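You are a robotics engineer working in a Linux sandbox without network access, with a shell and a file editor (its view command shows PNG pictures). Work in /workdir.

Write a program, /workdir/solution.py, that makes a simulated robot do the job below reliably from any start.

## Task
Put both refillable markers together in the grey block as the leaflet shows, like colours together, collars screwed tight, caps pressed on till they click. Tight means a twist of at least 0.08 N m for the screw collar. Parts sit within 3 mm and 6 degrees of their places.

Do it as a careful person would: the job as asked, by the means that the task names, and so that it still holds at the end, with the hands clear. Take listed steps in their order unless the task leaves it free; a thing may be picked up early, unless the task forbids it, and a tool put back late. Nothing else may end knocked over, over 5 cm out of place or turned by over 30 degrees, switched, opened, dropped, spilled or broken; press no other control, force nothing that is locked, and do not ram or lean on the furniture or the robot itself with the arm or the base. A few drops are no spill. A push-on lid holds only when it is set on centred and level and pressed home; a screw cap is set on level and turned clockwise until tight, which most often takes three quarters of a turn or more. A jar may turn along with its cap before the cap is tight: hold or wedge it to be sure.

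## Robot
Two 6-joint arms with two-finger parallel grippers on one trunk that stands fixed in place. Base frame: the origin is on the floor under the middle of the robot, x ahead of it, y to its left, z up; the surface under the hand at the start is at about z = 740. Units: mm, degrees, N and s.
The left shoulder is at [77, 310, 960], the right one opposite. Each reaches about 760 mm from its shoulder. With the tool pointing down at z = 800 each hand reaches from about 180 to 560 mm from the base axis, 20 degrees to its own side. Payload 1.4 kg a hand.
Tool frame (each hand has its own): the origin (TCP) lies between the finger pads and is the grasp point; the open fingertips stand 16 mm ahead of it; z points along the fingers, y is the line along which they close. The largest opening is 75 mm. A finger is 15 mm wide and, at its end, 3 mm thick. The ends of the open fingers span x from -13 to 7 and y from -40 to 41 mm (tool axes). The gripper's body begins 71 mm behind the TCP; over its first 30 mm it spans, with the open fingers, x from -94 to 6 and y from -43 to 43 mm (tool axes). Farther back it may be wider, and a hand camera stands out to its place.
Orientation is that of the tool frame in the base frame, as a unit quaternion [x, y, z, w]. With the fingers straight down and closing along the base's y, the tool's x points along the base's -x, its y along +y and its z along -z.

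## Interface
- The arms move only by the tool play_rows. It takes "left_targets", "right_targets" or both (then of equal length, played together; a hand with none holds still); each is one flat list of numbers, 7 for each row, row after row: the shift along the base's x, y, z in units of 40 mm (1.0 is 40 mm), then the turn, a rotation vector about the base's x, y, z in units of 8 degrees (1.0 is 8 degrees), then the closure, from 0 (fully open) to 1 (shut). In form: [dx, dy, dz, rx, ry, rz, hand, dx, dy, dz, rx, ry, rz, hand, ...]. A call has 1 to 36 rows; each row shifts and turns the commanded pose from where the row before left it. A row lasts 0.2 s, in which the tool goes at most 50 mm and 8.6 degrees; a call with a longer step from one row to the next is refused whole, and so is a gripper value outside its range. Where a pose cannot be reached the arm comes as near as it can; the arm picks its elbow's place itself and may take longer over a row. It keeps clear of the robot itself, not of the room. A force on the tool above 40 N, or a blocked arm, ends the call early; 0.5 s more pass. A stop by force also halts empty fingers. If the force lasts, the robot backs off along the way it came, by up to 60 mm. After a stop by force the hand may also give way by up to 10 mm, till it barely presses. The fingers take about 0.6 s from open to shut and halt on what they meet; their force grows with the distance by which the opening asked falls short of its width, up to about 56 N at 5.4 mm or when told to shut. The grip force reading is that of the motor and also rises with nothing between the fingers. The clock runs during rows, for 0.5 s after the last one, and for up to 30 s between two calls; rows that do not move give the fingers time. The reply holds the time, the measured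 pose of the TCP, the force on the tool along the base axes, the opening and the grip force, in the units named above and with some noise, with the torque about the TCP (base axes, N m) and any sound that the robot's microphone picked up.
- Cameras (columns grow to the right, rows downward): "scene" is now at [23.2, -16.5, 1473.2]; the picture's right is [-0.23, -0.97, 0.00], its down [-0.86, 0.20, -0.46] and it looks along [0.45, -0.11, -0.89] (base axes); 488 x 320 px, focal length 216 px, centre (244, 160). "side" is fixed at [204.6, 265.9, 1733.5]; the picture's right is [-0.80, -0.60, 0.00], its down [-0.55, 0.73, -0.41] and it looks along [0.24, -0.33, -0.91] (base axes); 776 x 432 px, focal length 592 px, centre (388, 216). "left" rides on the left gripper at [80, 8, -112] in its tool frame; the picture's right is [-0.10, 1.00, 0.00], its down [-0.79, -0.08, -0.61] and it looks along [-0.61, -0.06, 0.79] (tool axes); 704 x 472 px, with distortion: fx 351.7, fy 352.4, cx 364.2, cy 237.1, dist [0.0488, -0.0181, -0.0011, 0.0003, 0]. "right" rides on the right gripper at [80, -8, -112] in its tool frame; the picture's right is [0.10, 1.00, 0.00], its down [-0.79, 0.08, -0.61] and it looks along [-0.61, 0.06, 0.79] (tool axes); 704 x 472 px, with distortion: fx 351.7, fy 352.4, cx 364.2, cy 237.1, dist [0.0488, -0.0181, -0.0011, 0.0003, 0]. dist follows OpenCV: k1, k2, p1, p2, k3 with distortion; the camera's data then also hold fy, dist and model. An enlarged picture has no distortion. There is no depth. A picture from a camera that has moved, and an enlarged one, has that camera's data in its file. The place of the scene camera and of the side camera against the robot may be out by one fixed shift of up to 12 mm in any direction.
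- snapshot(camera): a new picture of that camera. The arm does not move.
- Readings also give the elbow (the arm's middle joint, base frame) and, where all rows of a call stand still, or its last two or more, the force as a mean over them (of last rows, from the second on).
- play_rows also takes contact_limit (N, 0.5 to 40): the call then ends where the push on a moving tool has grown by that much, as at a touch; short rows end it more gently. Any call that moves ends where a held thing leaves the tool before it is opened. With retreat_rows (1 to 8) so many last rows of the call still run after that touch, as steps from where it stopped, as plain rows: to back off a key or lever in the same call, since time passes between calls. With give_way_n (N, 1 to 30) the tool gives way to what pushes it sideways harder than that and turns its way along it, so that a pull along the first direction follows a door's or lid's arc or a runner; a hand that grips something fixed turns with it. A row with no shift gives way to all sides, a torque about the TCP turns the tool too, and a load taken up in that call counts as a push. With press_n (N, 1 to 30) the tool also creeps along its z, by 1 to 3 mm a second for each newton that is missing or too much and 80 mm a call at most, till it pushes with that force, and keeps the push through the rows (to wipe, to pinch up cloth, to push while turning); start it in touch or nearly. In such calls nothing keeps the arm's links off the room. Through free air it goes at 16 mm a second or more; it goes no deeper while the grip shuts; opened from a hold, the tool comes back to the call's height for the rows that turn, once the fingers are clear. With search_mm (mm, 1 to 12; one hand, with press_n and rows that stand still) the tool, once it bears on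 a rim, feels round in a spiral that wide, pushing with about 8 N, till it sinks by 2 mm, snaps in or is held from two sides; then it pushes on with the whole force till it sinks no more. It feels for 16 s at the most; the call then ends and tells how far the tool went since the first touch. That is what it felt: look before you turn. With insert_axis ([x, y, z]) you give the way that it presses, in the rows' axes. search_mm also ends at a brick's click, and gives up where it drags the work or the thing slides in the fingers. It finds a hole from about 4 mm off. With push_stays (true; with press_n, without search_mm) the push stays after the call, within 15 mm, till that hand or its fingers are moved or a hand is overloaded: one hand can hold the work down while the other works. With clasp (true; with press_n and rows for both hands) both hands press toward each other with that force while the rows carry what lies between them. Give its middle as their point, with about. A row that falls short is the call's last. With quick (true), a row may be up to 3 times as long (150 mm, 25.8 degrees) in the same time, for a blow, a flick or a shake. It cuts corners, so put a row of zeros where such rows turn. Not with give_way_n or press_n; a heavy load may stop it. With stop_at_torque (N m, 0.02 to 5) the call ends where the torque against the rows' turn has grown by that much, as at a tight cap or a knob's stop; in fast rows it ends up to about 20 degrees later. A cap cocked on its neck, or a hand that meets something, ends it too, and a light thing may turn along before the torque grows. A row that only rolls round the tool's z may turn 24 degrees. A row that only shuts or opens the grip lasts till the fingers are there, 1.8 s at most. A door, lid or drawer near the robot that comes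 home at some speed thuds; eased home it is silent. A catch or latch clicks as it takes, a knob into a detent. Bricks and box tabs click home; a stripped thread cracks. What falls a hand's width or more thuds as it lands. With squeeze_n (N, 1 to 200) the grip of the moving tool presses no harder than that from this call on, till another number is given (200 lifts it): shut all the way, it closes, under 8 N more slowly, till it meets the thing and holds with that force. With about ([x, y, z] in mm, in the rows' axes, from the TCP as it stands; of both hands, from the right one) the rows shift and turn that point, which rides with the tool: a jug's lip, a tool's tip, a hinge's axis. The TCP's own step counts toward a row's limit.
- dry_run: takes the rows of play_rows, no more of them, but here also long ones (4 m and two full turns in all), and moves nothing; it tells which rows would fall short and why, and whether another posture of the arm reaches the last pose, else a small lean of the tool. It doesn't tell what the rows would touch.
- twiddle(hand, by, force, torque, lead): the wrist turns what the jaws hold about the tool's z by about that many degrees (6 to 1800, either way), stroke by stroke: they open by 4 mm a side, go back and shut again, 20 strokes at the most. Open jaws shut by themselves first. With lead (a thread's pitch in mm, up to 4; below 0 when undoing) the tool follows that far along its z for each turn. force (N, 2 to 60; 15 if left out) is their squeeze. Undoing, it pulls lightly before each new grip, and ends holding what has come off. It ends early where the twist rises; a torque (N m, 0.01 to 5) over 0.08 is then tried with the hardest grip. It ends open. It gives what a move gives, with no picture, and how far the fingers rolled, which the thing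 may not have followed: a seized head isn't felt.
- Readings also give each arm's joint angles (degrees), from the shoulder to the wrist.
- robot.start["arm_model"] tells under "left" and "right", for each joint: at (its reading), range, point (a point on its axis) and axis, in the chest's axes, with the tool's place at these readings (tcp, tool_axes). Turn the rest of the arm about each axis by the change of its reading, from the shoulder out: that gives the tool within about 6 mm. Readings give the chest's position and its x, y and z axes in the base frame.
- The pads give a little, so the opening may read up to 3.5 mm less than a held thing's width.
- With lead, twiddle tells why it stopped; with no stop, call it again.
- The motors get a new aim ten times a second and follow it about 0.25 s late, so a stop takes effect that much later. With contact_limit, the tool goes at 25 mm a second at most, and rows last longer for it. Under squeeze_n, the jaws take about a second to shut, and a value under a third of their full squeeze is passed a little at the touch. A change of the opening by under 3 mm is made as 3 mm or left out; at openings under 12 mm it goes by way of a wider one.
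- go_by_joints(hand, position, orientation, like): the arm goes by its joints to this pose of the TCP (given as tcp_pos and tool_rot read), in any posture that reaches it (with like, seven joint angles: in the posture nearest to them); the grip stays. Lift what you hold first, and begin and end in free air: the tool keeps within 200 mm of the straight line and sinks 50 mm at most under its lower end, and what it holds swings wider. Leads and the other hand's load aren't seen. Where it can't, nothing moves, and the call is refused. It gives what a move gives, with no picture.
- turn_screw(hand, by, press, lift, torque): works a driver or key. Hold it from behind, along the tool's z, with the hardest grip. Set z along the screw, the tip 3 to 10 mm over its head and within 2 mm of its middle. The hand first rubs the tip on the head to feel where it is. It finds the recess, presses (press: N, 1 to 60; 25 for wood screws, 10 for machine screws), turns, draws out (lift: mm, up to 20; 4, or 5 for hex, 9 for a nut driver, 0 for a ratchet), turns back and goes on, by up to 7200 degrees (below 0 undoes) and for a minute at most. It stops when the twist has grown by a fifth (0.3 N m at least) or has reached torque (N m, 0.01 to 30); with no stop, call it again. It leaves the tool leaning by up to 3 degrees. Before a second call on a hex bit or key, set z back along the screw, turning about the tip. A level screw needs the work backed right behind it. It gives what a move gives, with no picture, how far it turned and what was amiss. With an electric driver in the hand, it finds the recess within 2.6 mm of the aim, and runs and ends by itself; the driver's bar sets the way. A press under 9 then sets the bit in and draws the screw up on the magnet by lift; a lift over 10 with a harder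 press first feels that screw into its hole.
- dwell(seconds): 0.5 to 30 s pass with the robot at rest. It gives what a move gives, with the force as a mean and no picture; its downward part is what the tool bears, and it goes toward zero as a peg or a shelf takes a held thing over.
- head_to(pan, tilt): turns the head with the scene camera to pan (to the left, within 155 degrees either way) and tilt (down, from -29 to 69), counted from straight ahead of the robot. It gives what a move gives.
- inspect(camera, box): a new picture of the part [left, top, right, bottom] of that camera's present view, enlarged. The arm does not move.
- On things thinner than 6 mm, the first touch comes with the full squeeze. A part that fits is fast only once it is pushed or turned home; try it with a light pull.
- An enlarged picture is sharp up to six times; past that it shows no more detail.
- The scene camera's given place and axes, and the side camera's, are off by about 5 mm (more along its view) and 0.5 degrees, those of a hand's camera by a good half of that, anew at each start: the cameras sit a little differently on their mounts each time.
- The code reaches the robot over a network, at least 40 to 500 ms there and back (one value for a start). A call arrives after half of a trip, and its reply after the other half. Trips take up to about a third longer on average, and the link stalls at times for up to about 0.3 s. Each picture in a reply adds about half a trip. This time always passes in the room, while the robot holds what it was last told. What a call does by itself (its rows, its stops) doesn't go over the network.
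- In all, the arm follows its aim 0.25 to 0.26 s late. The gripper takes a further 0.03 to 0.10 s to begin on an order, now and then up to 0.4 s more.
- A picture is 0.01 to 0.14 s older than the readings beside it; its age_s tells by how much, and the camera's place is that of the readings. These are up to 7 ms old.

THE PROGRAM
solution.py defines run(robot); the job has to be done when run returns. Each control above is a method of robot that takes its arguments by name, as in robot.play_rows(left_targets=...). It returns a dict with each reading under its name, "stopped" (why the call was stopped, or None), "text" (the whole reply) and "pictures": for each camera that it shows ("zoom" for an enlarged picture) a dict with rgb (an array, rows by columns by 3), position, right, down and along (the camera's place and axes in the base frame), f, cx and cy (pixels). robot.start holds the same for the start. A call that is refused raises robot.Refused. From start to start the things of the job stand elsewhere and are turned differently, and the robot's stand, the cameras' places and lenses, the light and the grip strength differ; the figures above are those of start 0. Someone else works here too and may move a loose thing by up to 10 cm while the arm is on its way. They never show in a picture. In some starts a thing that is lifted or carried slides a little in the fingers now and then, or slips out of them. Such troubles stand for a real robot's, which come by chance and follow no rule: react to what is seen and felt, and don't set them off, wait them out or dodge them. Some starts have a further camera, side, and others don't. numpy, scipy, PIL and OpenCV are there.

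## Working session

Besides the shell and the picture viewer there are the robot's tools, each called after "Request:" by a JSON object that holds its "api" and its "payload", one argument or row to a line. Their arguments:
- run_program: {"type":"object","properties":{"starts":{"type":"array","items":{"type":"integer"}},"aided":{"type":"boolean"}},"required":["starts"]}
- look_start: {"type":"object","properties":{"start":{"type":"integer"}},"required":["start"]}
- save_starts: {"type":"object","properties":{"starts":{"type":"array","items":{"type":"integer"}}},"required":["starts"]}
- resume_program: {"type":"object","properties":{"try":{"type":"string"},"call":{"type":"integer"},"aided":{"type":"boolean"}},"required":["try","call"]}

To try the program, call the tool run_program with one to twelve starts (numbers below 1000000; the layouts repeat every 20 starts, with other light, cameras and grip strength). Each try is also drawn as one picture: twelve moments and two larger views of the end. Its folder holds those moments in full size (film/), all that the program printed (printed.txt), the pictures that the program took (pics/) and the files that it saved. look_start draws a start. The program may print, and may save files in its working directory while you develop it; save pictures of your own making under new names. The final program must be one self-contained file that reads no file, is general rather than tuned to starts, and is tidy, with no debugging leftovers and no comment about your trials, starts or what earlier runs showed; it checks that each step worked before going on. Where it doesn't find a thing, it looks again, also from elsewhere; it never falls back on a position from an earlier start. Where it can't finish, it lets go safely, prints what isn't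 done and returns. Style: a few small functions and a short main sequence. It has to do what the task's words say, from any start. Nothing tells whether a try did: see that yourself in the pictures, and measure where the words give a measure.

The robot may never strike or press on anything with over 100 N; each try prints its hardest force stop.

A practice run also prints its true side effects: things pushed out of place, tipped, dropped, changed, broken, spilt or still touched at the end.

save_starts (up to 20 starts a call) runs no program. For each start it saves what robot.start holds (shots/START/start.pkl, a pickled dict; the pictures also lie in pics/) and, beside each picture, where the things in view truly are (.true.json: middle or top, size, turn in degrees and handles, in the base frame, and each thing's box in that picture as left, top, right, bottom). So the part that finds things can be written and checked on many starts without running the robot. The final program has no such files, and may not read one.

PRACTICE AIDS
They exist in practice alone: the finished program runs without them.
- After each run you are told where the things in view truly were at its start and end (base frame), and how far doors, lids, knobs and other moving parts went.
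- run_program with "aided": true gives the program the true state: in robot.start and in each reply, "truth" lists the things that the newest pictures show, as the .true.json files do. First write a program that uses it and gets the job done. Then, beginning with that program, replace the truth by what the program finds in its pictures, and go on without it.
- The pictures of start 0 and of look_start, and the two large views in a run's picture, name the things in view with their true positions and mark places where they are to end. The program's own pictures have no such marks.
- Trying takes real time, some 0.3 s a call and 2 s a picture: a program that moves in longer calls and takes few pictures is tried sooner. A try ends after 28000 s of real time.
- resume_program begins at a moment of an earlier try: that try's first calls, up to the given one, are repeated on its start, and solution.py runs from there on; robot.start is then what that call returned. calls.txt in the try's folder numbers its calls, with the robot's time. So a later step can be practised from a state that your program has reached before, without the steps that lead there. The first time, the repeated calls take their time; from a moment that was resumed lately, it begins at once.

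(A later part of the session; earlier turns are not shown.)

View /workdir/pics/m_scene.png

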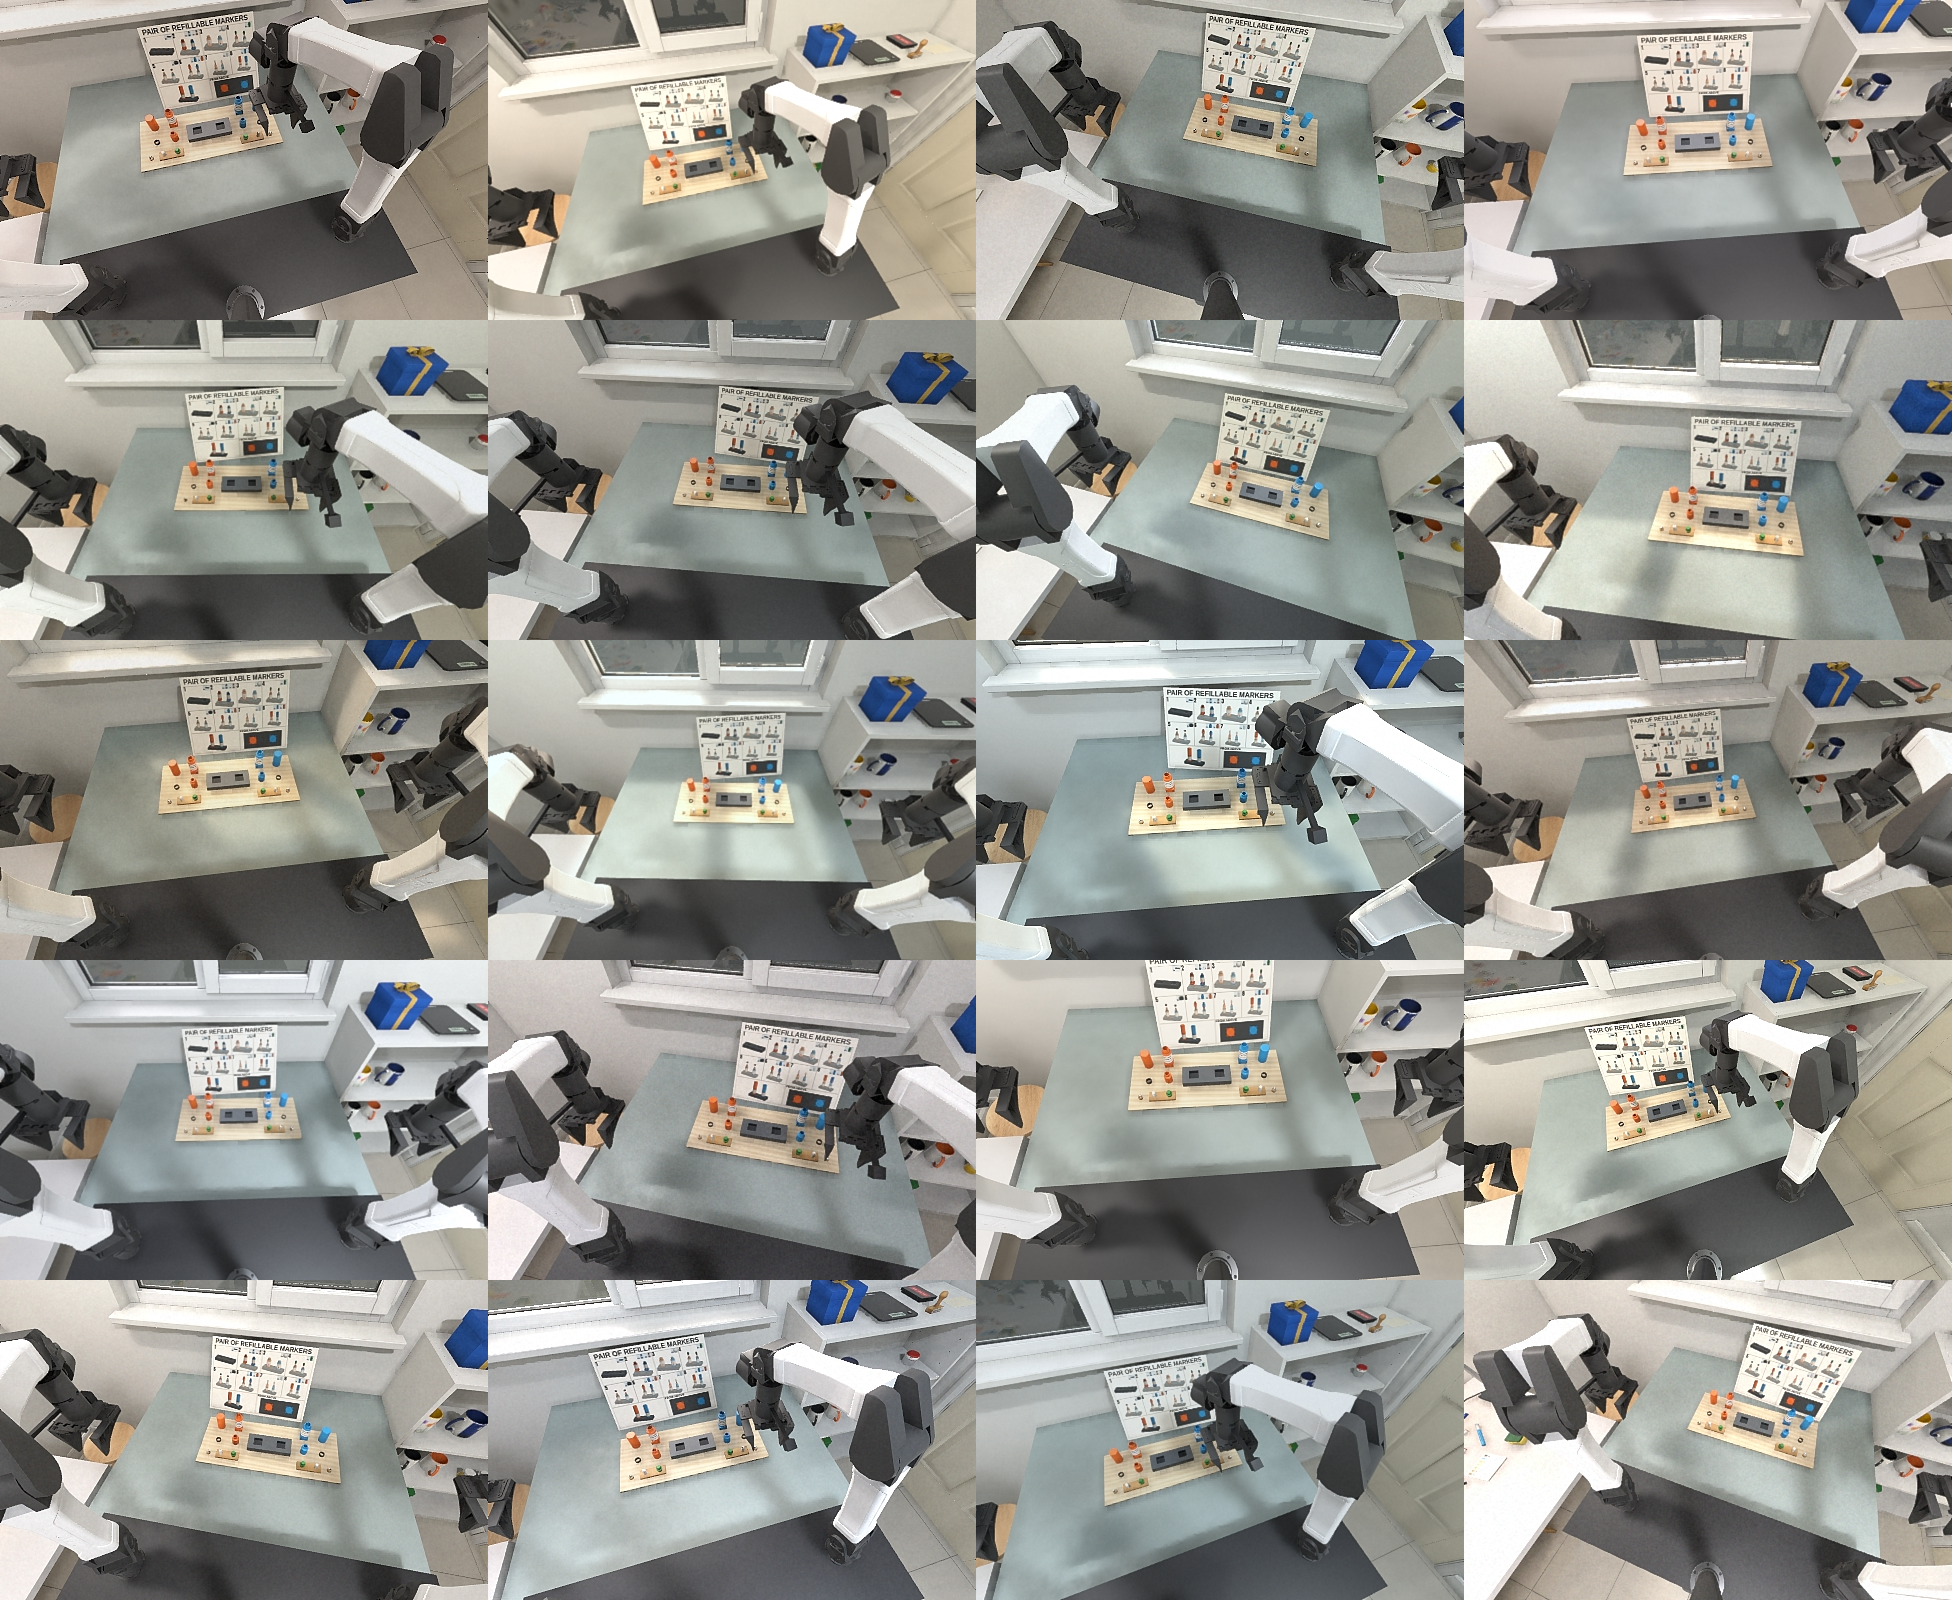

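```bash
cd /workdir; cat > solution.py <<'E'
import numpy as np
def proj(p,X):
    d=np.array(X,float)-p['position']
    z=d@p['along']
    return np.array([p['cx']+p['f']*(d@p['right'])/z,p['cy']+p['f']*(d@p['down'])/z])
def run(robot):
    r=robot.head_to(pan=0,tilt=45)
    p=robot.snapshot(camera='scene')['pictures']['scene']
    def z(cam,p,X,w,h):
        c=proj(p,X)
        r=robot.inspect(camera=cam,box=[int(c[0]-w/2),int(c[1]-h/2),int(c[0]+w/2),int(c[1]+h/2)])
        print(r['text'], {k:v for k,v in r['pictures']['zoom'].items() if k!='rgb'},r['pictures']['zoom']['rgb'].shape)
    z('scene',p,[760,0,860],130,100)
    for y in (100,-100):
        for zz,x in ((930,790),(820,740)):
            z('scene',p,[x,y,zz],60,45)
    p=robot.start['pictures']['side']
    z('side',p,[600,170,790],100,75)
    z('side',p,[490,180,760],100,75)
    z('side',p,[540,0,760],120,100)
E
```

```text
(no output)
```

Request:
{"api": "run_program", "payload": {
  "starts": [3]
}}

```text
start 3: the program ran to its end; ended at 5 s after 10 calls; force stops 0; side effects: none; picture: runs/002_start3/film.png
truly, at the start (base frame, mm): marker barrel middle [610.0, 135.0, 792.0], turned -90.0 degrees; mixing ball middle [470.0, 230.0, 760.0], turned -90.0 degrees; paint valve middle [470.0, 130.0, 765.0], turned -90.0 degrees; foam ring middle [535.0, 205.0, 755.0], turned -90.0 degrees; felt nib middle [470.0, 180.0, 767.0], turned -90.0 degrees; marker barrel middle [610.0, -135.0, 792.0], turned -90.0 degrees; mixing ball middle [470.0, -230.0, 760.0], turned -90.0 degrees; paint valve middle [470.0, -130.0, 765.0], turned -90.0 degrees; foam ring middle [535.0, -205.0, 755.0], turned -90.0 degrees; felt nib middle [470.0, -180.0, 767.0], turned -90.0 degrees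; screw collar middle [537.0, 135.0, 771.0], turned -90.0 degrees; marker cap middle [610.0, 210.0, 782.0], turned -90.0 degrees; screw collar middle [537.0, -135.0, 771.0], turned -90.0 degrees; marker cap middle [610.0, -210.0, 782.0], turned -90.0 degrees
truly, at the end (base frame, mm): marker barrel middle [610.0, 135.0, 792.0], turned -90.0 degrees; mixing ball middle [470.0, 230.0, 760.0], turned -90.0 degrees; paint valve middle [470.0, 130.0, 765.0], turned -90.0 degrees; foam ring middle [535.0, 205.0, 755.0], turned -90.0 degrees; felt nib middle [470.0, 180.0, 767.0], turned -90.0 degrees; marker barrel middle [610.0, -135.0, 792.0], turned -90.0 degrees; mixing ball middle [470.0, -230.0, 760.0], turned -90.0 degrees; paint valve middle [470.0, -130.0, 765.0], turned -90.0 degrees; foam ring middle [535.0, -205.0, 755.0], turned -90.0 degrees; felt nib middle [470.0, -180.0, 767.0], turned -90.0 degrees; screw collar middle [537.0, 135.0, 771.0], turned -90.0 degrees; marker cap middle [610.0, 210.0, 782.0], turned -90.0 degrees; screw collar middle [537.0, -135.0, 771.0], turned -90.0 degrees; marker cap middle [610.0, -210.0, 782.0], turned -90.0 degrees
3.20 times; it has an f, cx and cy of its own {'position': array([ 4.6300e+01, -1.0000e-01,  1.4981e+03]), 'right': array([-0.0014, -1.    ,  0.    ]), 'down': array([-0.7067,  0.001 , -0.7075]), 'along': array([ 0.7075, -0.001 , -0.7067]), 'f': 731.1, 'cx': 247.2, 'cy': 201.6, 'age_s': 0.029} (320, 488, 3)
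7.11 times; it has an f, cx and cy of its own {'position': array([ 4.6300e+01, -1.0000e-01,  1.4981e+03]), 'right': array([-0.0014, -1.    ,  0.    ]), 'down': array([-0.7067,  0.001 , -0.7075]), 'along': array([ 0.7075, -0.001 , -0.7067]), 'f': 1624.8, 'cx': 421.8, 'cy': 376.9, 'age_s': 0.031} (320, 488, 3)
7.11 times; it has an f, cx and cy of its own {'position': array([ 4.6300e+01, -1.0000e-01,  1.4981e+03]), 'right': array([-0.0014, -1.    ,  0.    ]), 'down': array([-0.7067,  0.001 , -0.7075]), 'along': array([ 0.7075, -0.001 , -0.7067]), 'f': 1624.8, 'cx': 414.7, 'cy': 177.8, 'age_s': 0.043} (320, 488, 3)
7.11 times; it has an f, cx and cy of its own {'position': array([ 4.6300e+01, -1.0000e-01,  1.4981e+03]), 'right': array([-0.0014, -1.    ,  0.    ]), 'down': array([-0.7067,  0.001 , -0.7075]), 'along': array([ 0.7075, -0.001 , -0.7067]), 'f': 1624.8, 'cx': 73.3, 'cy': 376.9, 'age_s': 0.031} (320, 488, 3)
7.11 times; it has an f, cx and cy of its own {'position': array([ 4.6300e+01, -1.0000e-01,  1.4981e+03]), 'right': array([-0.0014, -1.    ,  0.    ]), 'down': array([-0.7067,  0.001 , -0.7075]), 'along': array([ 0.7075, -0.001 , -0.7067]), 'f': 1624.8, 'cx': 80.4, 'cy': 177.8, 'age_s': 0.023} (320, 488, 3)
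5.76 times; it has an f, cx and cy of its own {'position': array([ 213.8,  216.5, 1816. ]), 'right': array([-0.7495, -0.662 ,  0.    ]), 'down': array([-0.6236,  0.7061, -0.3354]), 'along': array([ 0.222 , -0.2514, -0.9421]), 'f': 3418.3, 'cx': 1223.2, 'cy': -5.8, 'age_s': 0.028} (432, 776, 3)
5.76 times; it has an f, cx and cy of its own {'position': array([ 213.8,  216.5, 1816. ]), 'right': array([-0.7495, -0.662 ,  0.    ]), 'down': array([-0.6236,  0.7061, -0.3354]), 'along': array([ 0.222 , -0.2514, -0.9421]), 'f': 3418.3, 'cx': 975.5, 'cy': -282.2, 'age_s': 0.039} (432, 776, 3)
4.32 times; it has an f, cx and cy of its own {'position': array([ 213.8,  216.5, 1816. ]), 'right': array([-0.7495, -0.662 ,  0.    ]), 'down': array([-0.6236,  0.7061, -0.3354]), 'along': array([ 0.222 , -0.2514, -0.9421]), 'f': 2563.7, 'cx': 621.3, 'cy': 224.6, 'age_s': 0.028} (432, 776, 3)
```

```bash
cd /workdir; ls runs/002_start3 runs/002_start3/pics; cat > mont.py <<'E'
import sys,cv2,numpy as np
def mont(out,files,cols=2,w=None,label=True):
    ims=[cv2.imread(f) if isinstance(f,str) else f for f in files]
    if w is None: w=ims[0].shape[1]
    h=int(w*ims[0].shape[0]/ims[0].shape[1])
    ims=[cv2.resize(i,(w,h),interpolation=cv2.INTER_CUBIC if w>i.shape[1] else cv2.INTER_AREA) for i in ims]
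    if label:
        for i,f in zip(ims,files):
            if isinstance(f,str): cv2.putText(i,f.split('/')[-1][:-4],(3,12),0,0.42,(0,255,255),1)
    while len(ims)%cols: ims.append(ims[0]*0)
    cv2.imwrite(out,np.vstack([np.hstack(ims[i:i+cols]) for i in range(0,len(ims),cols)]))
if __name__=='__main__':
    mont('/workdir/pics/m.png',sys.argv[3:],int(sys.argv[1]),int(sys.argv[2]))
E
python3 mont.py 2 900 $(ls runs/002_start3/pics/*zoom*.png | sed -n '2p;4p') $(ls runs/002_start3/pics/*zoom*.png | sed -n '3p;5p')
```

```text
runs/002_start3:
calls.txt
film
film.png
pics
printed.txt
solution.py

runs/002_start3/pics:
000_left.json
000_left.png
000_right.json
000_right.png
000_scene.json
000_scene.png
000_side.json
000_side.png
002_scene.json
002_scene.png
003_zoom.json
003_zoom.png
004_zoom.json
004_zoom.png
005_zoom.json
005_zoom.png
006_zoom.json
006_zoom.png
007_zoom.json
007_zoom.png
008_zoom.json
008_zoom.png
009_zoom.json
009_zoom.png
010_zoom.json
010_zoom.png
```

View /workdir/pics/m.png

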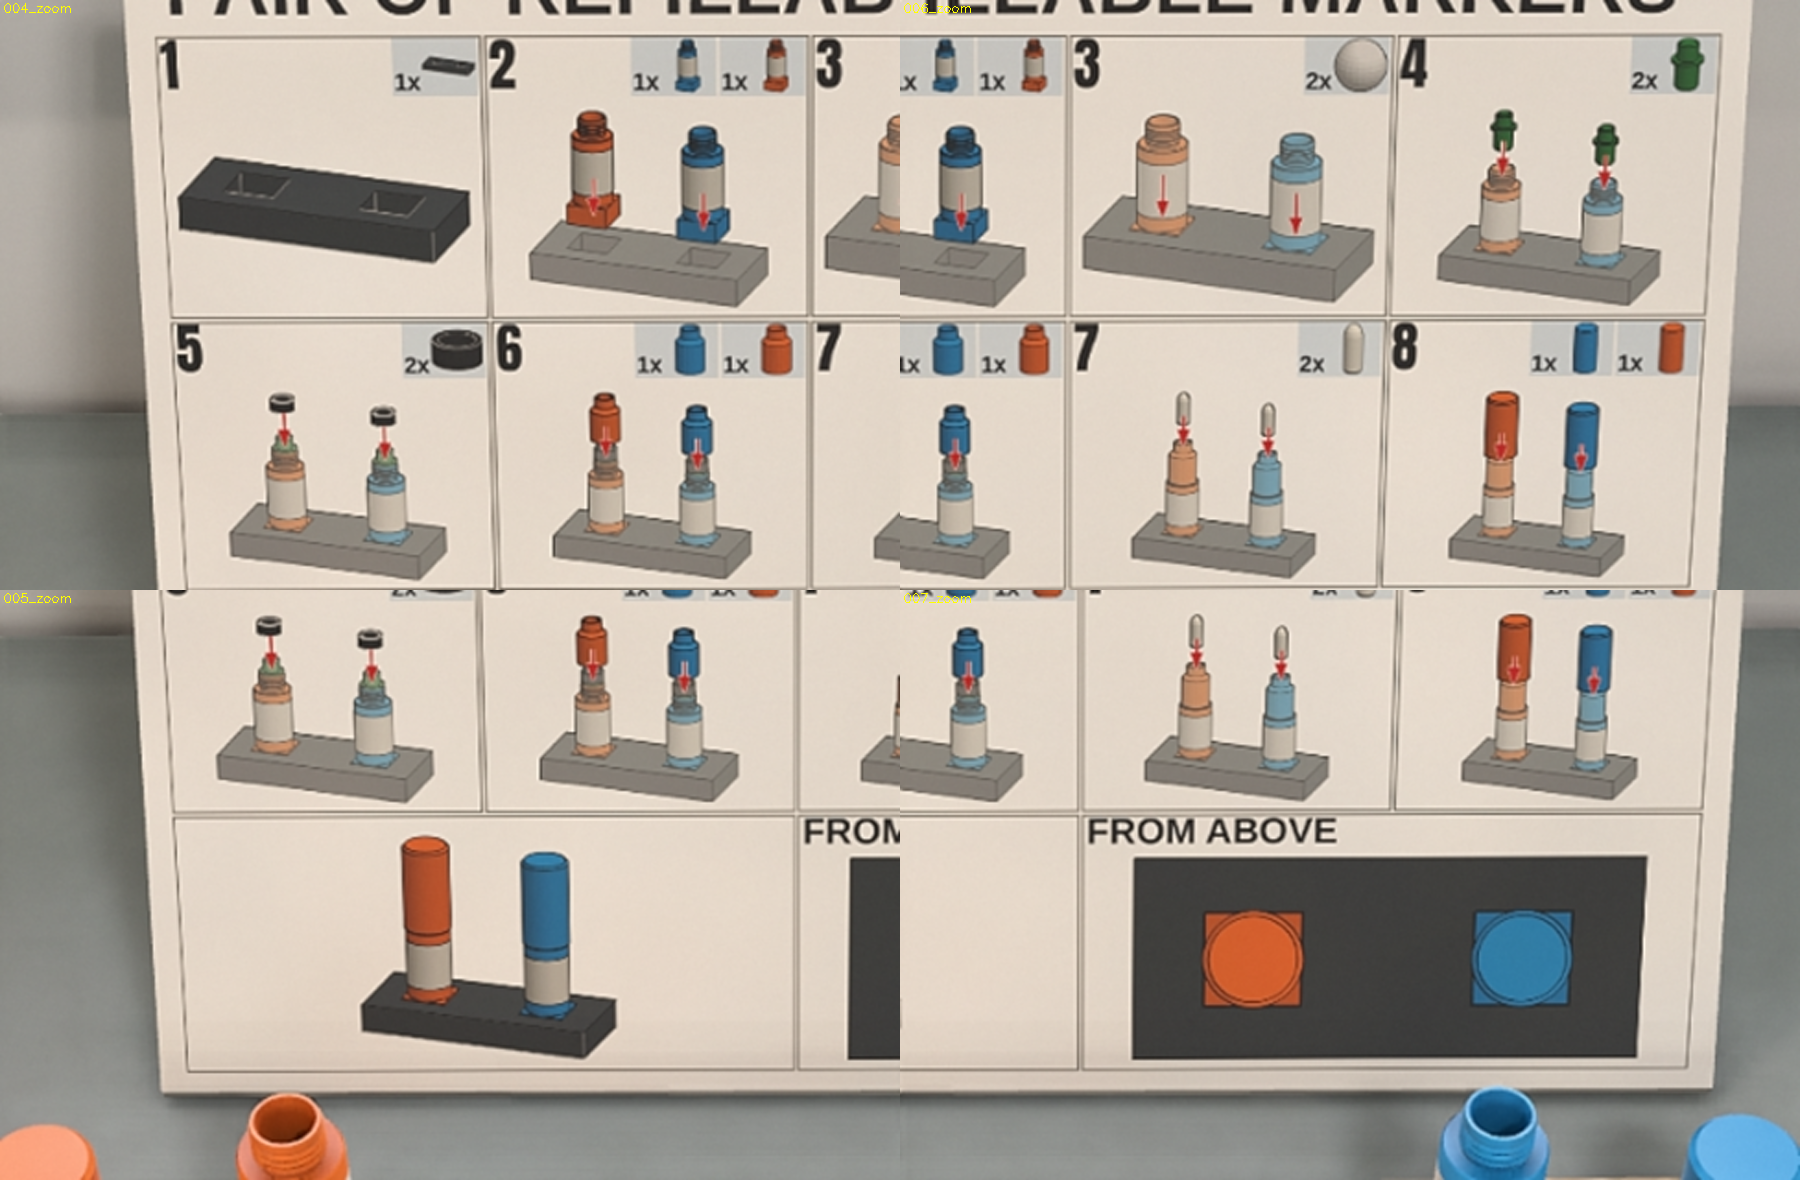

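```bash
cd /workdir; python3 mont.py 2 900 runs/002_start3/pics/0{08,09,10}_zoom.png runs/002_start3/pics/003_zoom.png; cat runs/002_start3/calls.txt; ls runs/002_start3/film
```

```text
1 1.3 s head_to
2 1.6 s snapshot
3 2.0 s inspect
4 2.4 s inspect
5 2.8 s inspect
6 3.3 s inspect
7 3.6 s inspect
8 4.1 s inspect
9 4.5 s inspect
10 4.9 s inspect
00_0s.png
01_0s.png
02_0s.png
03_2s.png
04_2s.png
05_2s.png
06_2s.png
07_2s.png
08_2s.png
09_5s.png
10_5s.png
11_5s.png
```

View /workdir/pics/m.png

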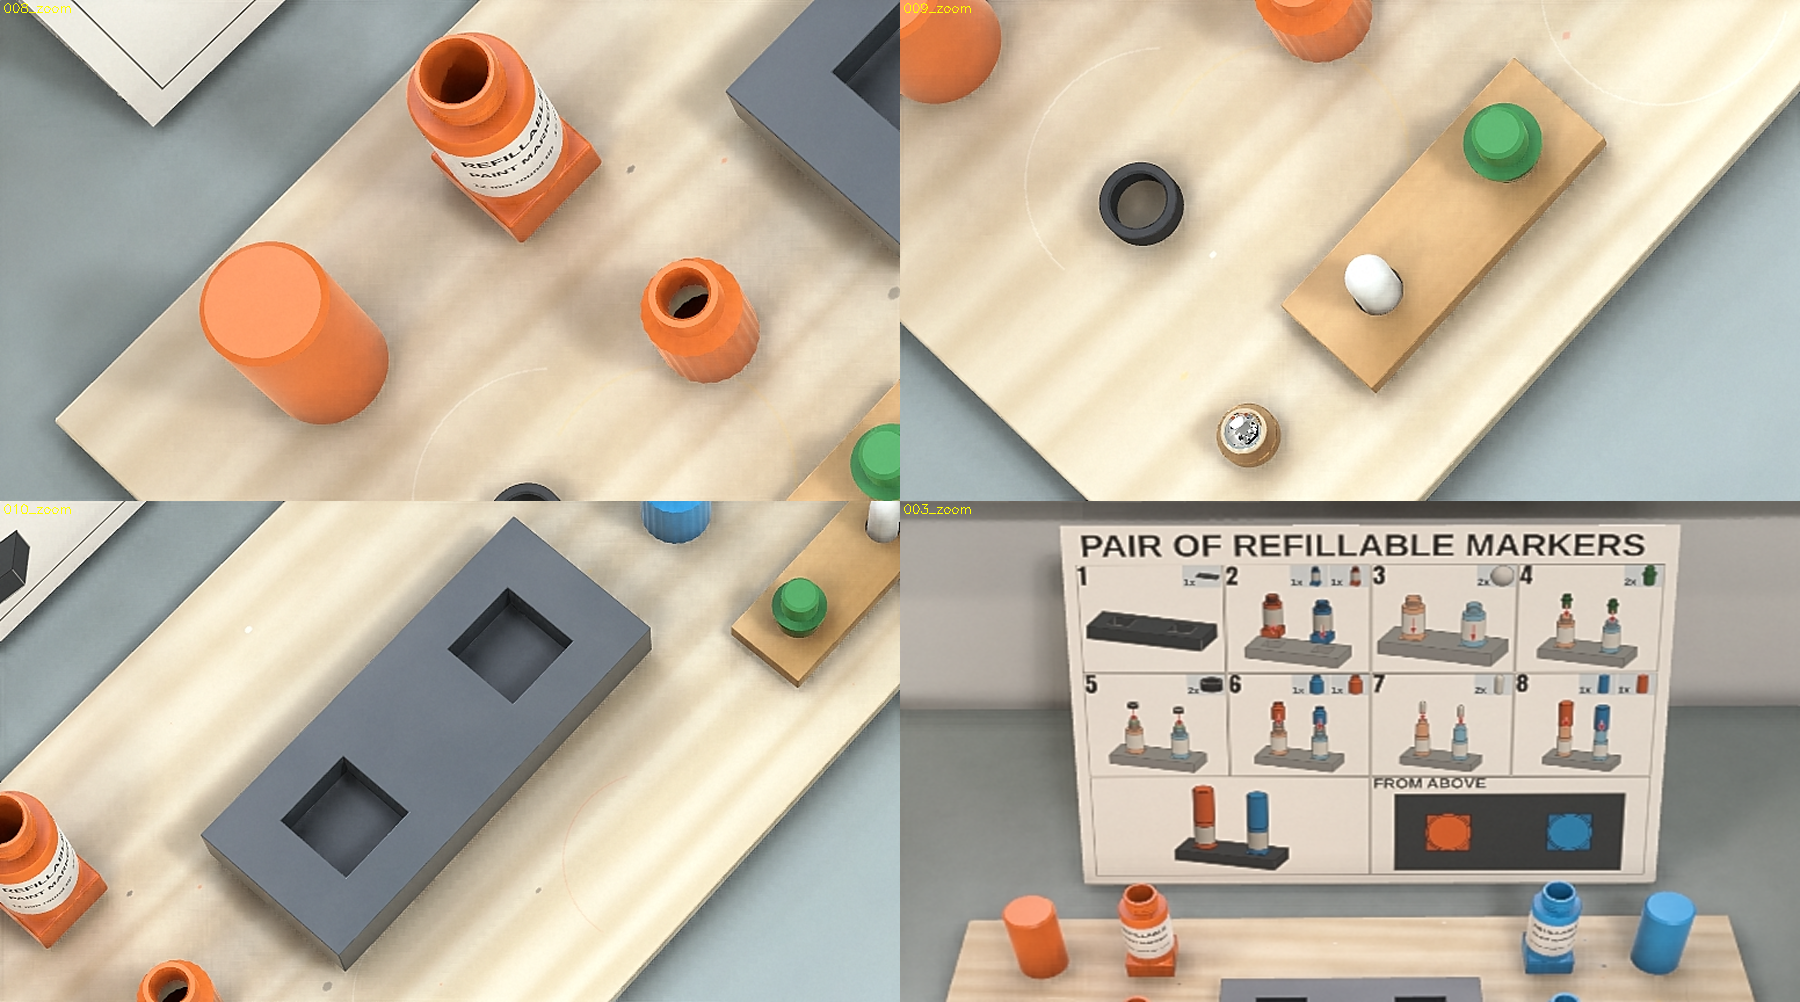

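```bash
cd /workdir; cat > kin.py <<'E'
import pickle,numpy as np
from scipy.spatial.transform import Rotation as Rot
from scipy.optimize import least_squares
st=pickle.load(open('/workdir/shots/0/start.pkl','rb'))
def fk(m,q,chest=(0,0,960),pts=False):
    R=np.eye(3);t=np.zeros(3);P=[];A=[]
    for a,p,d in zip(m['axis'],m['point'],np.radians(np.array(q)-m['at'])):
        a=np.array(a);p=np.array(p)
        P.append(R@p+t+chest);A.append(R@a)
        Q=Rot.from_rotvec(a*d).as_matrix()
        t=R@(p-Q@p)+t;R=R@Q
    o=R@np.array(m['tcp'])+t+chest,R@np.array(m['tool_axes']).T
    return o+(np.array(P),np.array(A)) if pts else o
def tool(psi,th): return (Rot.from_euler('z',psi,degrees=True)*Rot.from_euler('y',-th,degrees=True)).as_matrix()@np.diag([-1.,1,-1])
def ik(m,p,R):
    idx=[0,1,3,4,5,6];rg=np.array(m['range'])[idx]
    def full(x): q=np.zeros(7);q[idx]=x;return q
    def f(x):
        a,b=fk(m,full(x));return np.r_[a-p,200*Rot.from_matrix(b@R.T).as_rotvec()]
    r=least_squares(f,[0,40,80,40,90,0],bounds=(rg[:,0],rg[:,1]))
    return full(r.x),np.linalg.norm(r.fun)
if __name__=='__main__':
    np.set_printoptions(suppress=True,precision=0)
    m=st['arm_model']['left']
    for name,p in dict(pocket=(540,45,810),collar=(540,45,840),high=(540,45,940),barrel=(610,135,810),barrelup=(610,135,880),ball=(470,230,760),ring=(535,205,758)).items():
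        for th in (0,15,22,30,40):
            print(name,th,' | '.join((lambda r:f'{psi}:{r[0][[0,1,3,4,5,6]]}' if r[1]<.5 else f'{psi}:X{r[1]:.0f}')(ik(m,np.array(p),tool(psi,th))) for psi in (-100,-75,-45,-28,0,30)))
E
python3 kin.py
```

```text
pocket 0 -100:X19 | -75:X29 | -45:X37 | -28:X38 | 0:X35 | 30:X25
pocket 15 -100:X6 | -75:X2 | -45:[ 28.  74.  26.  66.  86. -16.] | -28:[28. 73. 28. 65. 90. -0.] | 0:[28. 75. 23. 69. 97. 27.] | 30:X3
pocket 22 -100:X1 | -75:[ 26.  65.  44.  57.  74. -47.] | -45:[ 27.  60.  54.  45.  83. -16.] | -28:[28. 59. 55. 44. 90. -0.] | 0:[ 29.  61.  52.  48. 100.  27.] | 30:[ 30.  68.  36.  64. 109.  58.]
pocket 30 -100:[ 23.  71.  32.  69.  61. -75.] | -75:[ 24.  57.  59.  43.  67. -47.] | -45:[ 26.  52.  71.  28.  81. -16.] | -28:[28. 51. 73. 26. 90. -0.] | 0:[ 30.  53.  68.  32. 105.  27.] | 30:[ 32.  62.  51.  53. 116.  59.]
pocket 40 -100:[ 20.  67.  42.  62.  51. -77.] | -75:[ 22.  52.  73.  28.  59. -46.] | -45:[ 25.  45.  87.   9.  78. -15.] | -28:[28. 44. 90.  6. 90. -0.] | 0:[ 32.  47.  84.  14. 110.  26.] | 30:[ 35.  57.  63.  41. 126.  59.]
collar 0 -100:X23 | -75:X33 | -45:X41 | -28:X42 | 0:X39 | 30:X29
collar 15 -100:X10 | -75:X6 | -45:X2 | -28:X2 | 0:X3 | 30:X7
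collar 22 -100:X5 | -75:[ 26.  64.  38.  63.  74. -47.] | -45:[ 27.  58.  50.  51.  83. -16.] | -28:[28. 58. 51. 49. 90. -0.] | 0:[ 29.  60.  47.  54. 100.  27.] | 30:[ 30.  70.  27.  72. 109.  58.]
collar 30 -100:[ 23.  74.  19.  79.  61. -75.] | -75:[ 24.  56.  55.  49.  67. -47.] | -45:[ 26.  49.  68.  34.  81. -16.] | -28:[28. 48. 70. 31. 90. -0.] | 0:[ 30.  51.  65.  37. 105.  27.] | 30:[ 32.  61.  46.  58. 116.  59.]
collar 40 -100:[ 20.  67.  36.  69.  51. -77.] | -75:[ 22.  50.  70.  34.  59. -46.] | -45:[ 25.  42.  85.  14.  78. -15.] | -28:[28. 41. 87. 11. 90. -0.] | 0:[ 32.  44.  82.  19. 110.  26.] | 30:[ 35.  55.  60.  46. 126.  59.]
high 0 -100:X44 | -75:X54 | -45:X61 | -28:X62 | 0:X59 | 30:X50
high 15 -100:X31 | -75:X27 | -45:X23 | -28:X23 | 0:X24 | 30:X29
high 22 -100:X26 | -75:X14 | -45:X5 | -28:X4 | 0:X8 | 30:X19
high 30 -100:X20 | -75:[ 24.  63.  19.  78.  67. -47.] | -45:[ 26.  48.  49.  55.  81. -16.] | -28:[28. 46. 51. 53. 90. -0.] | 0:[ 30.  50.  44.  60. 105.  27.] | 30:X8
high 40 -100:X13 | -75:[ 22.  47.  52.  54.  59. -46.] | -45:[ 25.  36.  72.  34.  78. -15.] | -28:[28. 35. 74. 31. 90. -0.] | 0:[ 32.  39.  67.  39. 110.  26.] | 30:[ 35.  56.  35.  70. 126.  59.]
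barrel 0 -100:X33 | -75:X44 | -45:X54 | -28:X57 | 0:X56 | 30:X49
barrel 15 -100:X28 | -75:X23 | -45:X18 | -28:X17 | 0:X17 | 30:X21
barrel 22 -100:X26 | -75:X13 | -45:X2 | -28:[ 16.  75.  25.  59.  86. -11.] | 0:[17. 76. 22. 61. 96. 16.] | 30:X8
barrel 30 -100:X25 | -75:X2 | -45:[ 14.  62.  51.  40.  75. -27.] | -28:[ 16.  59.  57.  34.  84. -11.] | 0:[18. 60. 55. 36. 99. 16.] | 30:[ 20.  69.  37.  54. 113.  46.]
barrel 40 -100:X24 | -75:[ 10.  67.  42.  51.  54. -59.] | -45:[ 13.  54.  71.  20.  70. -26.] | -28:[ 15.  51.  77.  13.  82. -10.] | 0:[ 19.  52.  75.  14. 102.  15.] | 30:[ 23.  60.  58.  35. 121.  45.]
barrelup 0 -100:X43 | -75:X55 | -45:X64 | -28:X67 | 0:X66 | 30:X59
barrelup 15 -100:X38 | -75:X33 | -45:X29 | -28:X28 | 0:X28 | 30:X31
barrelup 22 -100:X37 | -75:X23 | -45:X12 | -28:X9 | 0:X10 | 30:X18
barrelup 30 -100:X35 | -75:X13 | -45:[ 14.  61.  37.  55.  75. -27.] | -28:[ 16.  57.  45.  48.  84. -11.] | 0:[18. 58. 43. 50. 99. 16.] | 30:X4
barrelup 40 -100:X33 | -75:[ 10.  71.  20.  70.  54. -59.] | -45:[ 13.  49.  64.  32.  70. -26.] | -28:[ 15.  46.  70.  25.  82. -10.] | 0:[ 19.  46.  68.  27. 102.  15.] | 30:[ 23.  57.  48.  48. 121.  45.]
ball 0 -100:[ 16.  46.  92.  42.  90. -84.] | -75:[ 15.  49.  86.  45.  90. -60.] | -45:[ 13.  53.  79.  48.  90. -32.] | -28:[ 11.  54.  77.  49.  90. -17.] | 0:[ 9. 54. 76. 49. 90.  9.] | 30:[ 6. 52. 80. 48. 90. 36.]
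ball 15 -100:[ 10.  45.  93.  42.  75. -90.] | -75:[ 10.  44.  96.  35.  76. -65.] | -45:[ 10.  42.  98.  27.  81. -34.] | -28:[ 10.  42.  99.  25.  85. -18.] | 0:[10. 42. 99. 24. 92.  9.] | 30:[ 10.  42.  98.  28. 100.  39.]
ball 22 -100:[  7.  46.  92.  44.  68. -94.] | -75:[  7.  42.  99.  30.  70. -67.] | -45:[  8.  39. 106.  18.  77. -35.] | -28:[  9.  38. 108.  13.  83. -18.] | 0:[ 10.  38. 109.  12.  94.   9.] | 30:[ 12.  39. 105.  19. 104.  40.]
ball 30 -100:[  4.  47.  90.  46.  60. -97.] | -75:[  4.  41. 103.  26.  62. -69.] | -45:[  6.  36. 114.   6.  72. -35.] | -28:[  8.  34. 117.   0.  80. -18.] | 0:[ 11.  34. 118.  -2.  95.   9.] | 30:[ 14.  36. 113.   9. 110.  40.]
ball 40 -100:[  -0.   50.   87.   51.   51. -103.] | -75:[ -0.  41. 106.  21.  52. -71.] | -45:[  3.  34. 123.  -8.  64. -35.] | -28:[  6.  32. 128. -18.  76. -17.] | 0:[ 12.  32. 129. -20.  98.   9.] | 30:[ 17.  34. 121.  -5. 118.  40.]
ring 0 -100:[ 16.  61.  63.  56.  90. -84.] | -75:[ 16.  67.  53.  61.  90. -59.] | -45:[ 14.  73.  40.  67.  90. -31.] | -28:[ 13.  76.  34.  70.  90. -15.] | 0:[10. 76. 33. 71. 90. 10.] | 30:[ 8. 71. 43. 66. 90. 38.]
ring 15 -100:[ 11.  60.  65.  55.  75. -89.] | -75:[ 11.  58.  69.  47.  77. -63.] | -45:[ 11.  56.  73.  39.  82. -33.] | -28:[ 11.  55.  74.  37.  86. -16.] | 0:[11. 55. 74. 36. 93. 11.] | 30:[ 11.  56.  72.  41. 100.  40.]
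ring 22 -100:[  9.  60.  64.  56.  68. -91.] | -75:[  9.  55.  75.  41.  70. -64.] | -45:[ 10.  51.  83.  28.  78. -33.] | -28:[ 11.  50.  85.  24.  84. -16.] | 0:[12. 50. 86. 23. 94. 11.] | 30:[ 13.  52.  81.  30. 105.  41.]
ring 30 -100:[  6.  62.  63.  58.  60. -95.] | -75:[  6.  53.  80.  35.  62. -66.] | -45:[  8.  47.  93.  15.  73. -33.] | -28:[ 10.  45.  97.   9.  81. -16.] | 0:[12. 45. 97.  8. 96. 11.] | 30:[ 15.  48.  90.  19. 111.  41.]
ring 40 -100:[  3.  65.  59.  63.  50. -99.] | -75:[  3.  52.  85.  28.  52. -67.] | -45:[  6.  44. 104.  -1.  66. -32.] | -28:[  8.  42. 109.  -9.  78. -15.] | 0:[ 13.  42. 110. -11.  99.  10.] | 30:[ 18.  45. 100.   5. 118.  40.]
```

```bash
cd /workdir; cat > base.py <<'E'
import numpy as np, pickle
from scipy.spatial.transform import Rotation as Rot
np.set_printoptions(suppress=True,precision=2,linewidth=200)
def proj(p,X):
    d=np.array(X,float)-p['position']
    z=d@p['along']
    return np.array([p['cx']+p['f']*(d@p['right'])/z,p['cy']+p['f']*(d@p['down'])/z])
def tool(psi,th): return Rot.from_euler('z',psi,degrees=True)*Rot.from_euler('y',180-th,degrees=True)
LOG=[]
class Arm:
    def __init__(s,robot,n):
        s.robot=robot;s.n=n;s.r=robot.start;s.p=s.pos;s.R=s.rot;s.g=0
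    pos=property(lambda s:np.array(s.r[s.n+'_tcp_pos']))
    rot=property(lambda s:Rot.from_quat(s.r[s.n+'_tool_rot']))
    def go(s,p=None,R=None,g=None,step=25,hold=0,**k):
        p=s.p if p is None else np.array(p,float);R=s.R if R is None else R
        if g is not None:s.g=g
        d=p-s.p;w=(R*s.R.inv()).as_rotvec(degrees=True)
        n=int(max(1,np.ceil(np.linalg.norm(d)/step),np.ceil(np.linalg.norm(w)/6)))
        rows=list(np.r_[d/n/40,w/n/8,s.g])*n+[0,0,0,0,0,0,s.g]*hold
        s.r=s.robot.play_rows(**{s.n+'_targets':[float(x) for x in rows]},**k)
        s.p=p;s.R=R
        print(s.n,'t',s.r['time'],'cmd',p,'err',s.pos-p,(s.rot*R.inv()).as_rotvec(degrees=True),'F',s.r[s.n+'_wrist_force'],s.r[s.n+'_joint angles'],s.r[s.n+'_opening'],s.r['stopped'],list(s.r['pictures']))
def snap(robot,cam,tag,box=None):
    r=robot.snapshot(camera=cam) if box is None else robot.inspect(camera=cam,box=[int(b) for b in box])
    LOG.append((tag,cam,box,r));pickle.dump(LOG,open('log.pkl','wb'))
    return list(r['pictures'].values())[0]
def zoom(robot,cam,p,X,w,tag):
    c=proj(p,X);h=w*p['rgb'].shape[0]/p['rgb'].shape[1]
    try: return snap(robot,cam,tag,[c[0]-w/2,c[1]-h/2,c[0]+w/2,c[1]+h/2])
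    except robot.Refused as e: print('refused',tag,e)
E
cat base.py > solution.py; cat >> solution.py <<'E'
def run(robot):
    L=Arm(robot,'left');R=Arm(robot,'right')
    robot.head_to(pan=0,tilt=55)
    L.go([500,110,900],tool(-40,32));R.go([500,-110,900],tool(40,32))
    print(R.r['text'])
    p=snap(robot,'left','a');print(LOG[-1][3]['text']);snap(robot,'right','a');p=snap(robot,'scene','a');zoom(robot,'scene',p,[500,0,850],140,'a');print(LOG[-1][3]['text'])
    L.go([540,45,860],tool(-40,32));R.go([520,-110,880],tool(70,32))
    snap(robot,'left','b');p=snap(robot,'right','b');zoom(robot,'right',p,[520,50,890],200,'b')
    L.go(g=1);snap(robot,'left','closed');zoom(robot,'right',p,[540,45,865],100,'b')
    L.go(g=.6);snap(robot,'left','30');zoom(robot,'right',p,[540,45,865],100,'b')
    for ax in np.eye(3):
        for d in [1]*6+[-1]*12+[1]*6: L.go(L.p+d*ax)
    L.go(hold=10);L.go(hold=10)
E
```

```text
(no output)
```

Request:
{"api": "run_program", "payload": {
  "starts": [3],
  "aided": true
}}

```text
start 3: the program ran to its end; ended at 98 s after 92 calls; force stops 0; side effects: none; picture: runs/003_start3/film.png
truly, at the start (base frame, mm): marker barrel middle [610.0, 135.0, 792.0], turned -90.0 degrees; mixing ball middle [470.0, 230.0, 760.0], turned -90.0 degrees; paint valve middle [470.0, 130.0, 765.0], turned -90.0 degrees; foam ring middle [535.0, 205.0, 755.0], turned -90.0 degrees; felt nib middle [470.0, 180.0, 767.0], turned -90.0 degrees; marker barrel middle [610.0, -135.0, 792.0], turned -90.0 degrees; mixing ball middle [470.0, -230.0, 760.0], turned -90.0 degrees; paint valve middle [470.0, -130.0, 765.0], turned -90.0 degrees; foam ring middle [535.0, -205.0, 755.0], turned -90.0 degrees; felt nib middle [470.0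, -180.0, 767.0], turned -90.0 degrees; screw collar middle [537.0, 135.0, 771.0], turned -90.0 degrees; marker cap middle [610.0, 210.0, 782.0], turned -90.0 degrees; screw collar middle [537.0, -135.0, 771.0], turned -90.0 degrees; marker cap middle [610.0, -210.0, 782.0], turned -90.0 degrees
truly, at the end (base frame, mm): marker barrel middle [610.0, 135.0, 792.0], turned -90.0 degrees; mixing ball middle [470.0, 230.0, 760.0], turned -90.0 degrees; paint valve middle [470.0, 130.0, 765.0], turned -90.0 degrees; foam ring middle [535.0, 205.0, 755.0], turned -90.0 degrees; felt nib middle [470.0, 180.0, 767.0], turned -90.0 degrees; marker barrel middle [610.0, -135.0, 792.0], turned -90.0 degrees; mixing ball middle [470.0, -230.0, 760.0], turned -90.0 degrees; paint valve middle [470.0, -130.0, 765.0], turned -90.0 degrees; foam ring middle [535.0, -205.0, 755.0], turned -90.0 degrees; felt nib middle [470.0, -180.0, 767.0], turned -90.0 degrees; screw collar middle [537.0, 135.0, 771.0], turned -90.0 degrees; marker cap middle [610.0, 210.0, 782.0], turned -90.0 degrees; screw collar middle [537.0, -135.0, 771.0], turned -90.0 degrees; marker cap middle [610.0, -210.0, 782.0], turned -90.0 degrees; filling block middle [540.0, 0.0, 762.0], turned -90.0 degrees; marker ware board middle [540.0, 0.0, 749.0], turned -90.0 degrees
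0 None []
left t 78.0 cmd [540.  45. 862.] err [0.6 1.  0.1] [0.02 0.13 0.21] F [2.2, -1.7, -0.5] [26.6, 45.9, 0.0, 70.2, 32.7, 83.0, -11.2] 30.0 None []
left t 79.0 cmd [540.  45. 861.] err [ 0.2  1.3 -0.6] [0.07 0.27 0.23] F [1.6, -0.5, -0.4] [26.6, 45.9, 0.0, 70.5, 32.4, 83.0, -11.2] 30.0 None []
left t 80.0 cmd [540.  45. 860.] err [1.  0.6 0.3] [0.02 0.13 0.21] F [-1.4, 0.7, 0.4] [26.7, 46.1, 0.0, 70.4, 32.3, 83.1, -11.2] 30.0 None []
left t 81.0 cmd [540.  45. 859.] err [0.7 1.2 0.3] [0.02 0.13 0.21] F [0.8, -0.4, -0.4] [26.6, 46.0, 0.0, 70.6, 32.1, 83.0, -11.2] 30.0 None []
left t 82.0 cmd [540.  45. 858.] err [ 0.4  1.1 -0.2] [0.02 0.13 0.21] F [1.1, -0.8, 1.2] [26.6, 46.0, 0.0, 70.9, 31.8, 83.0, -11.2] 30.0 None []
left t 83.0 cmd [540.  45. 857.] err [ 0.1  0.8 -0.1] [0.02 0.13 0.21] F [0.3, 0.7, 1.1] [26.7, 46.1, 0.0, 71.1, 31.6, 83.1, -11.2] 30.0 None []
left t 83.9 cmd [540.  45. 856.] err [ 0.5  1.1 -0.8] [0.02 0.13 0.21] F [-0.1, -0.1, 0.2] [26.6, 46.3, 0.0, 71.1, 31.5, 83.0, -11.2] 30.0 None []
left t 84.9 cmd [540.  45. 855.] err [0.5 1.1 0.3] [0.02 0.13 0.21] F [-2.0, 1.0, 0.1] [26.6, 46.3, 0.0, 71.1, 31.5, 83.0, -11.2] 30.0 None []
left t 85.9 cmd [540.  45. 854.] err [-0.3  0.9 -0.8] [0.07 0.27 0.23] F [-5.2, 3.4, 0.9] [26.7, 46.3, 0.0, 71.5, 31.1, 83.1, -11.2] 30.0 None []
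left t 86.9 cmd [540.  45. 855.] err [ 1.   1.3 -1.3] [0.02 0.13 0.21] F [-2.7, 0.5, 0.3] [26.6, 46.4, 0.0, 71.3, 31.1, 83.0, -11.2] 30.0 None []
left t 87.9 cmd [540.  45. 856.] err [ 1.1  0.5 -1.3] [-0.02  0.03  0.22] F [-3.9, 1.4, -0.4] [26.7, 46.4, 0.0, 71.0, 31.2, 83.1, -11.2] 30.0 None []
left t 88.8 cmd [540.  45. 857.] err [ 1.3  0.5 -1.6] [-0.02  0.03  0.22] F [-1.8, 0.0, -0.4] [26.6, 46.4, 0.0, 70.9, 31.3, 83.1, -11.2] 30.0 None []
left t 89.8 cmd [540.  45. 858.] err [ 1.1  0.6 -1.2] [-0.02  0.03  0.22] F [3.2, -3.0, -0.5] [26.7, 46.3, 0.0, 70.8, 31.6, 83.1, -11.2] 30.0 None []
left t 90.8 cmd [540.  45. 859.] err [ 1.   0.8 -2.2] [0.02 0.13 0.21] F [-0.7, 0.0, -0.8] [26.6, 46.3, 0.0, 70.7, 31.8, 83.0, -11.2] 30.0 None []
left t 91.8 cmd [540.  45. 860.] err [ 1.   0.9 -1.9] [0.02 0.13 0.21] F [0.5, -0.2, -0.7] [26.6, 46.2, 0.0, 70.6, 32.0, 83.0, -11.2] 30.0 None []
left t 94.8 cmd [540.  45. 860.] err [ 1.   0.9 -1.9] [0.02 0.13 0.21] F [-0.3, -0.2, -0.8] [26.6, 46.2, 0.0, 70.6, 32.0, 83.0, -11.2] 30.0 None []
left t 97.8 cmd [540.  45. 860.] err [ 1.   0.9 -1.9] [0.02 0.13 0.21] F [-0.2, 0.7, -1.4] [26.6, 46.2, 0.0, 70.6, 32.0, 83.0, -11.2] 30.0 None []
```

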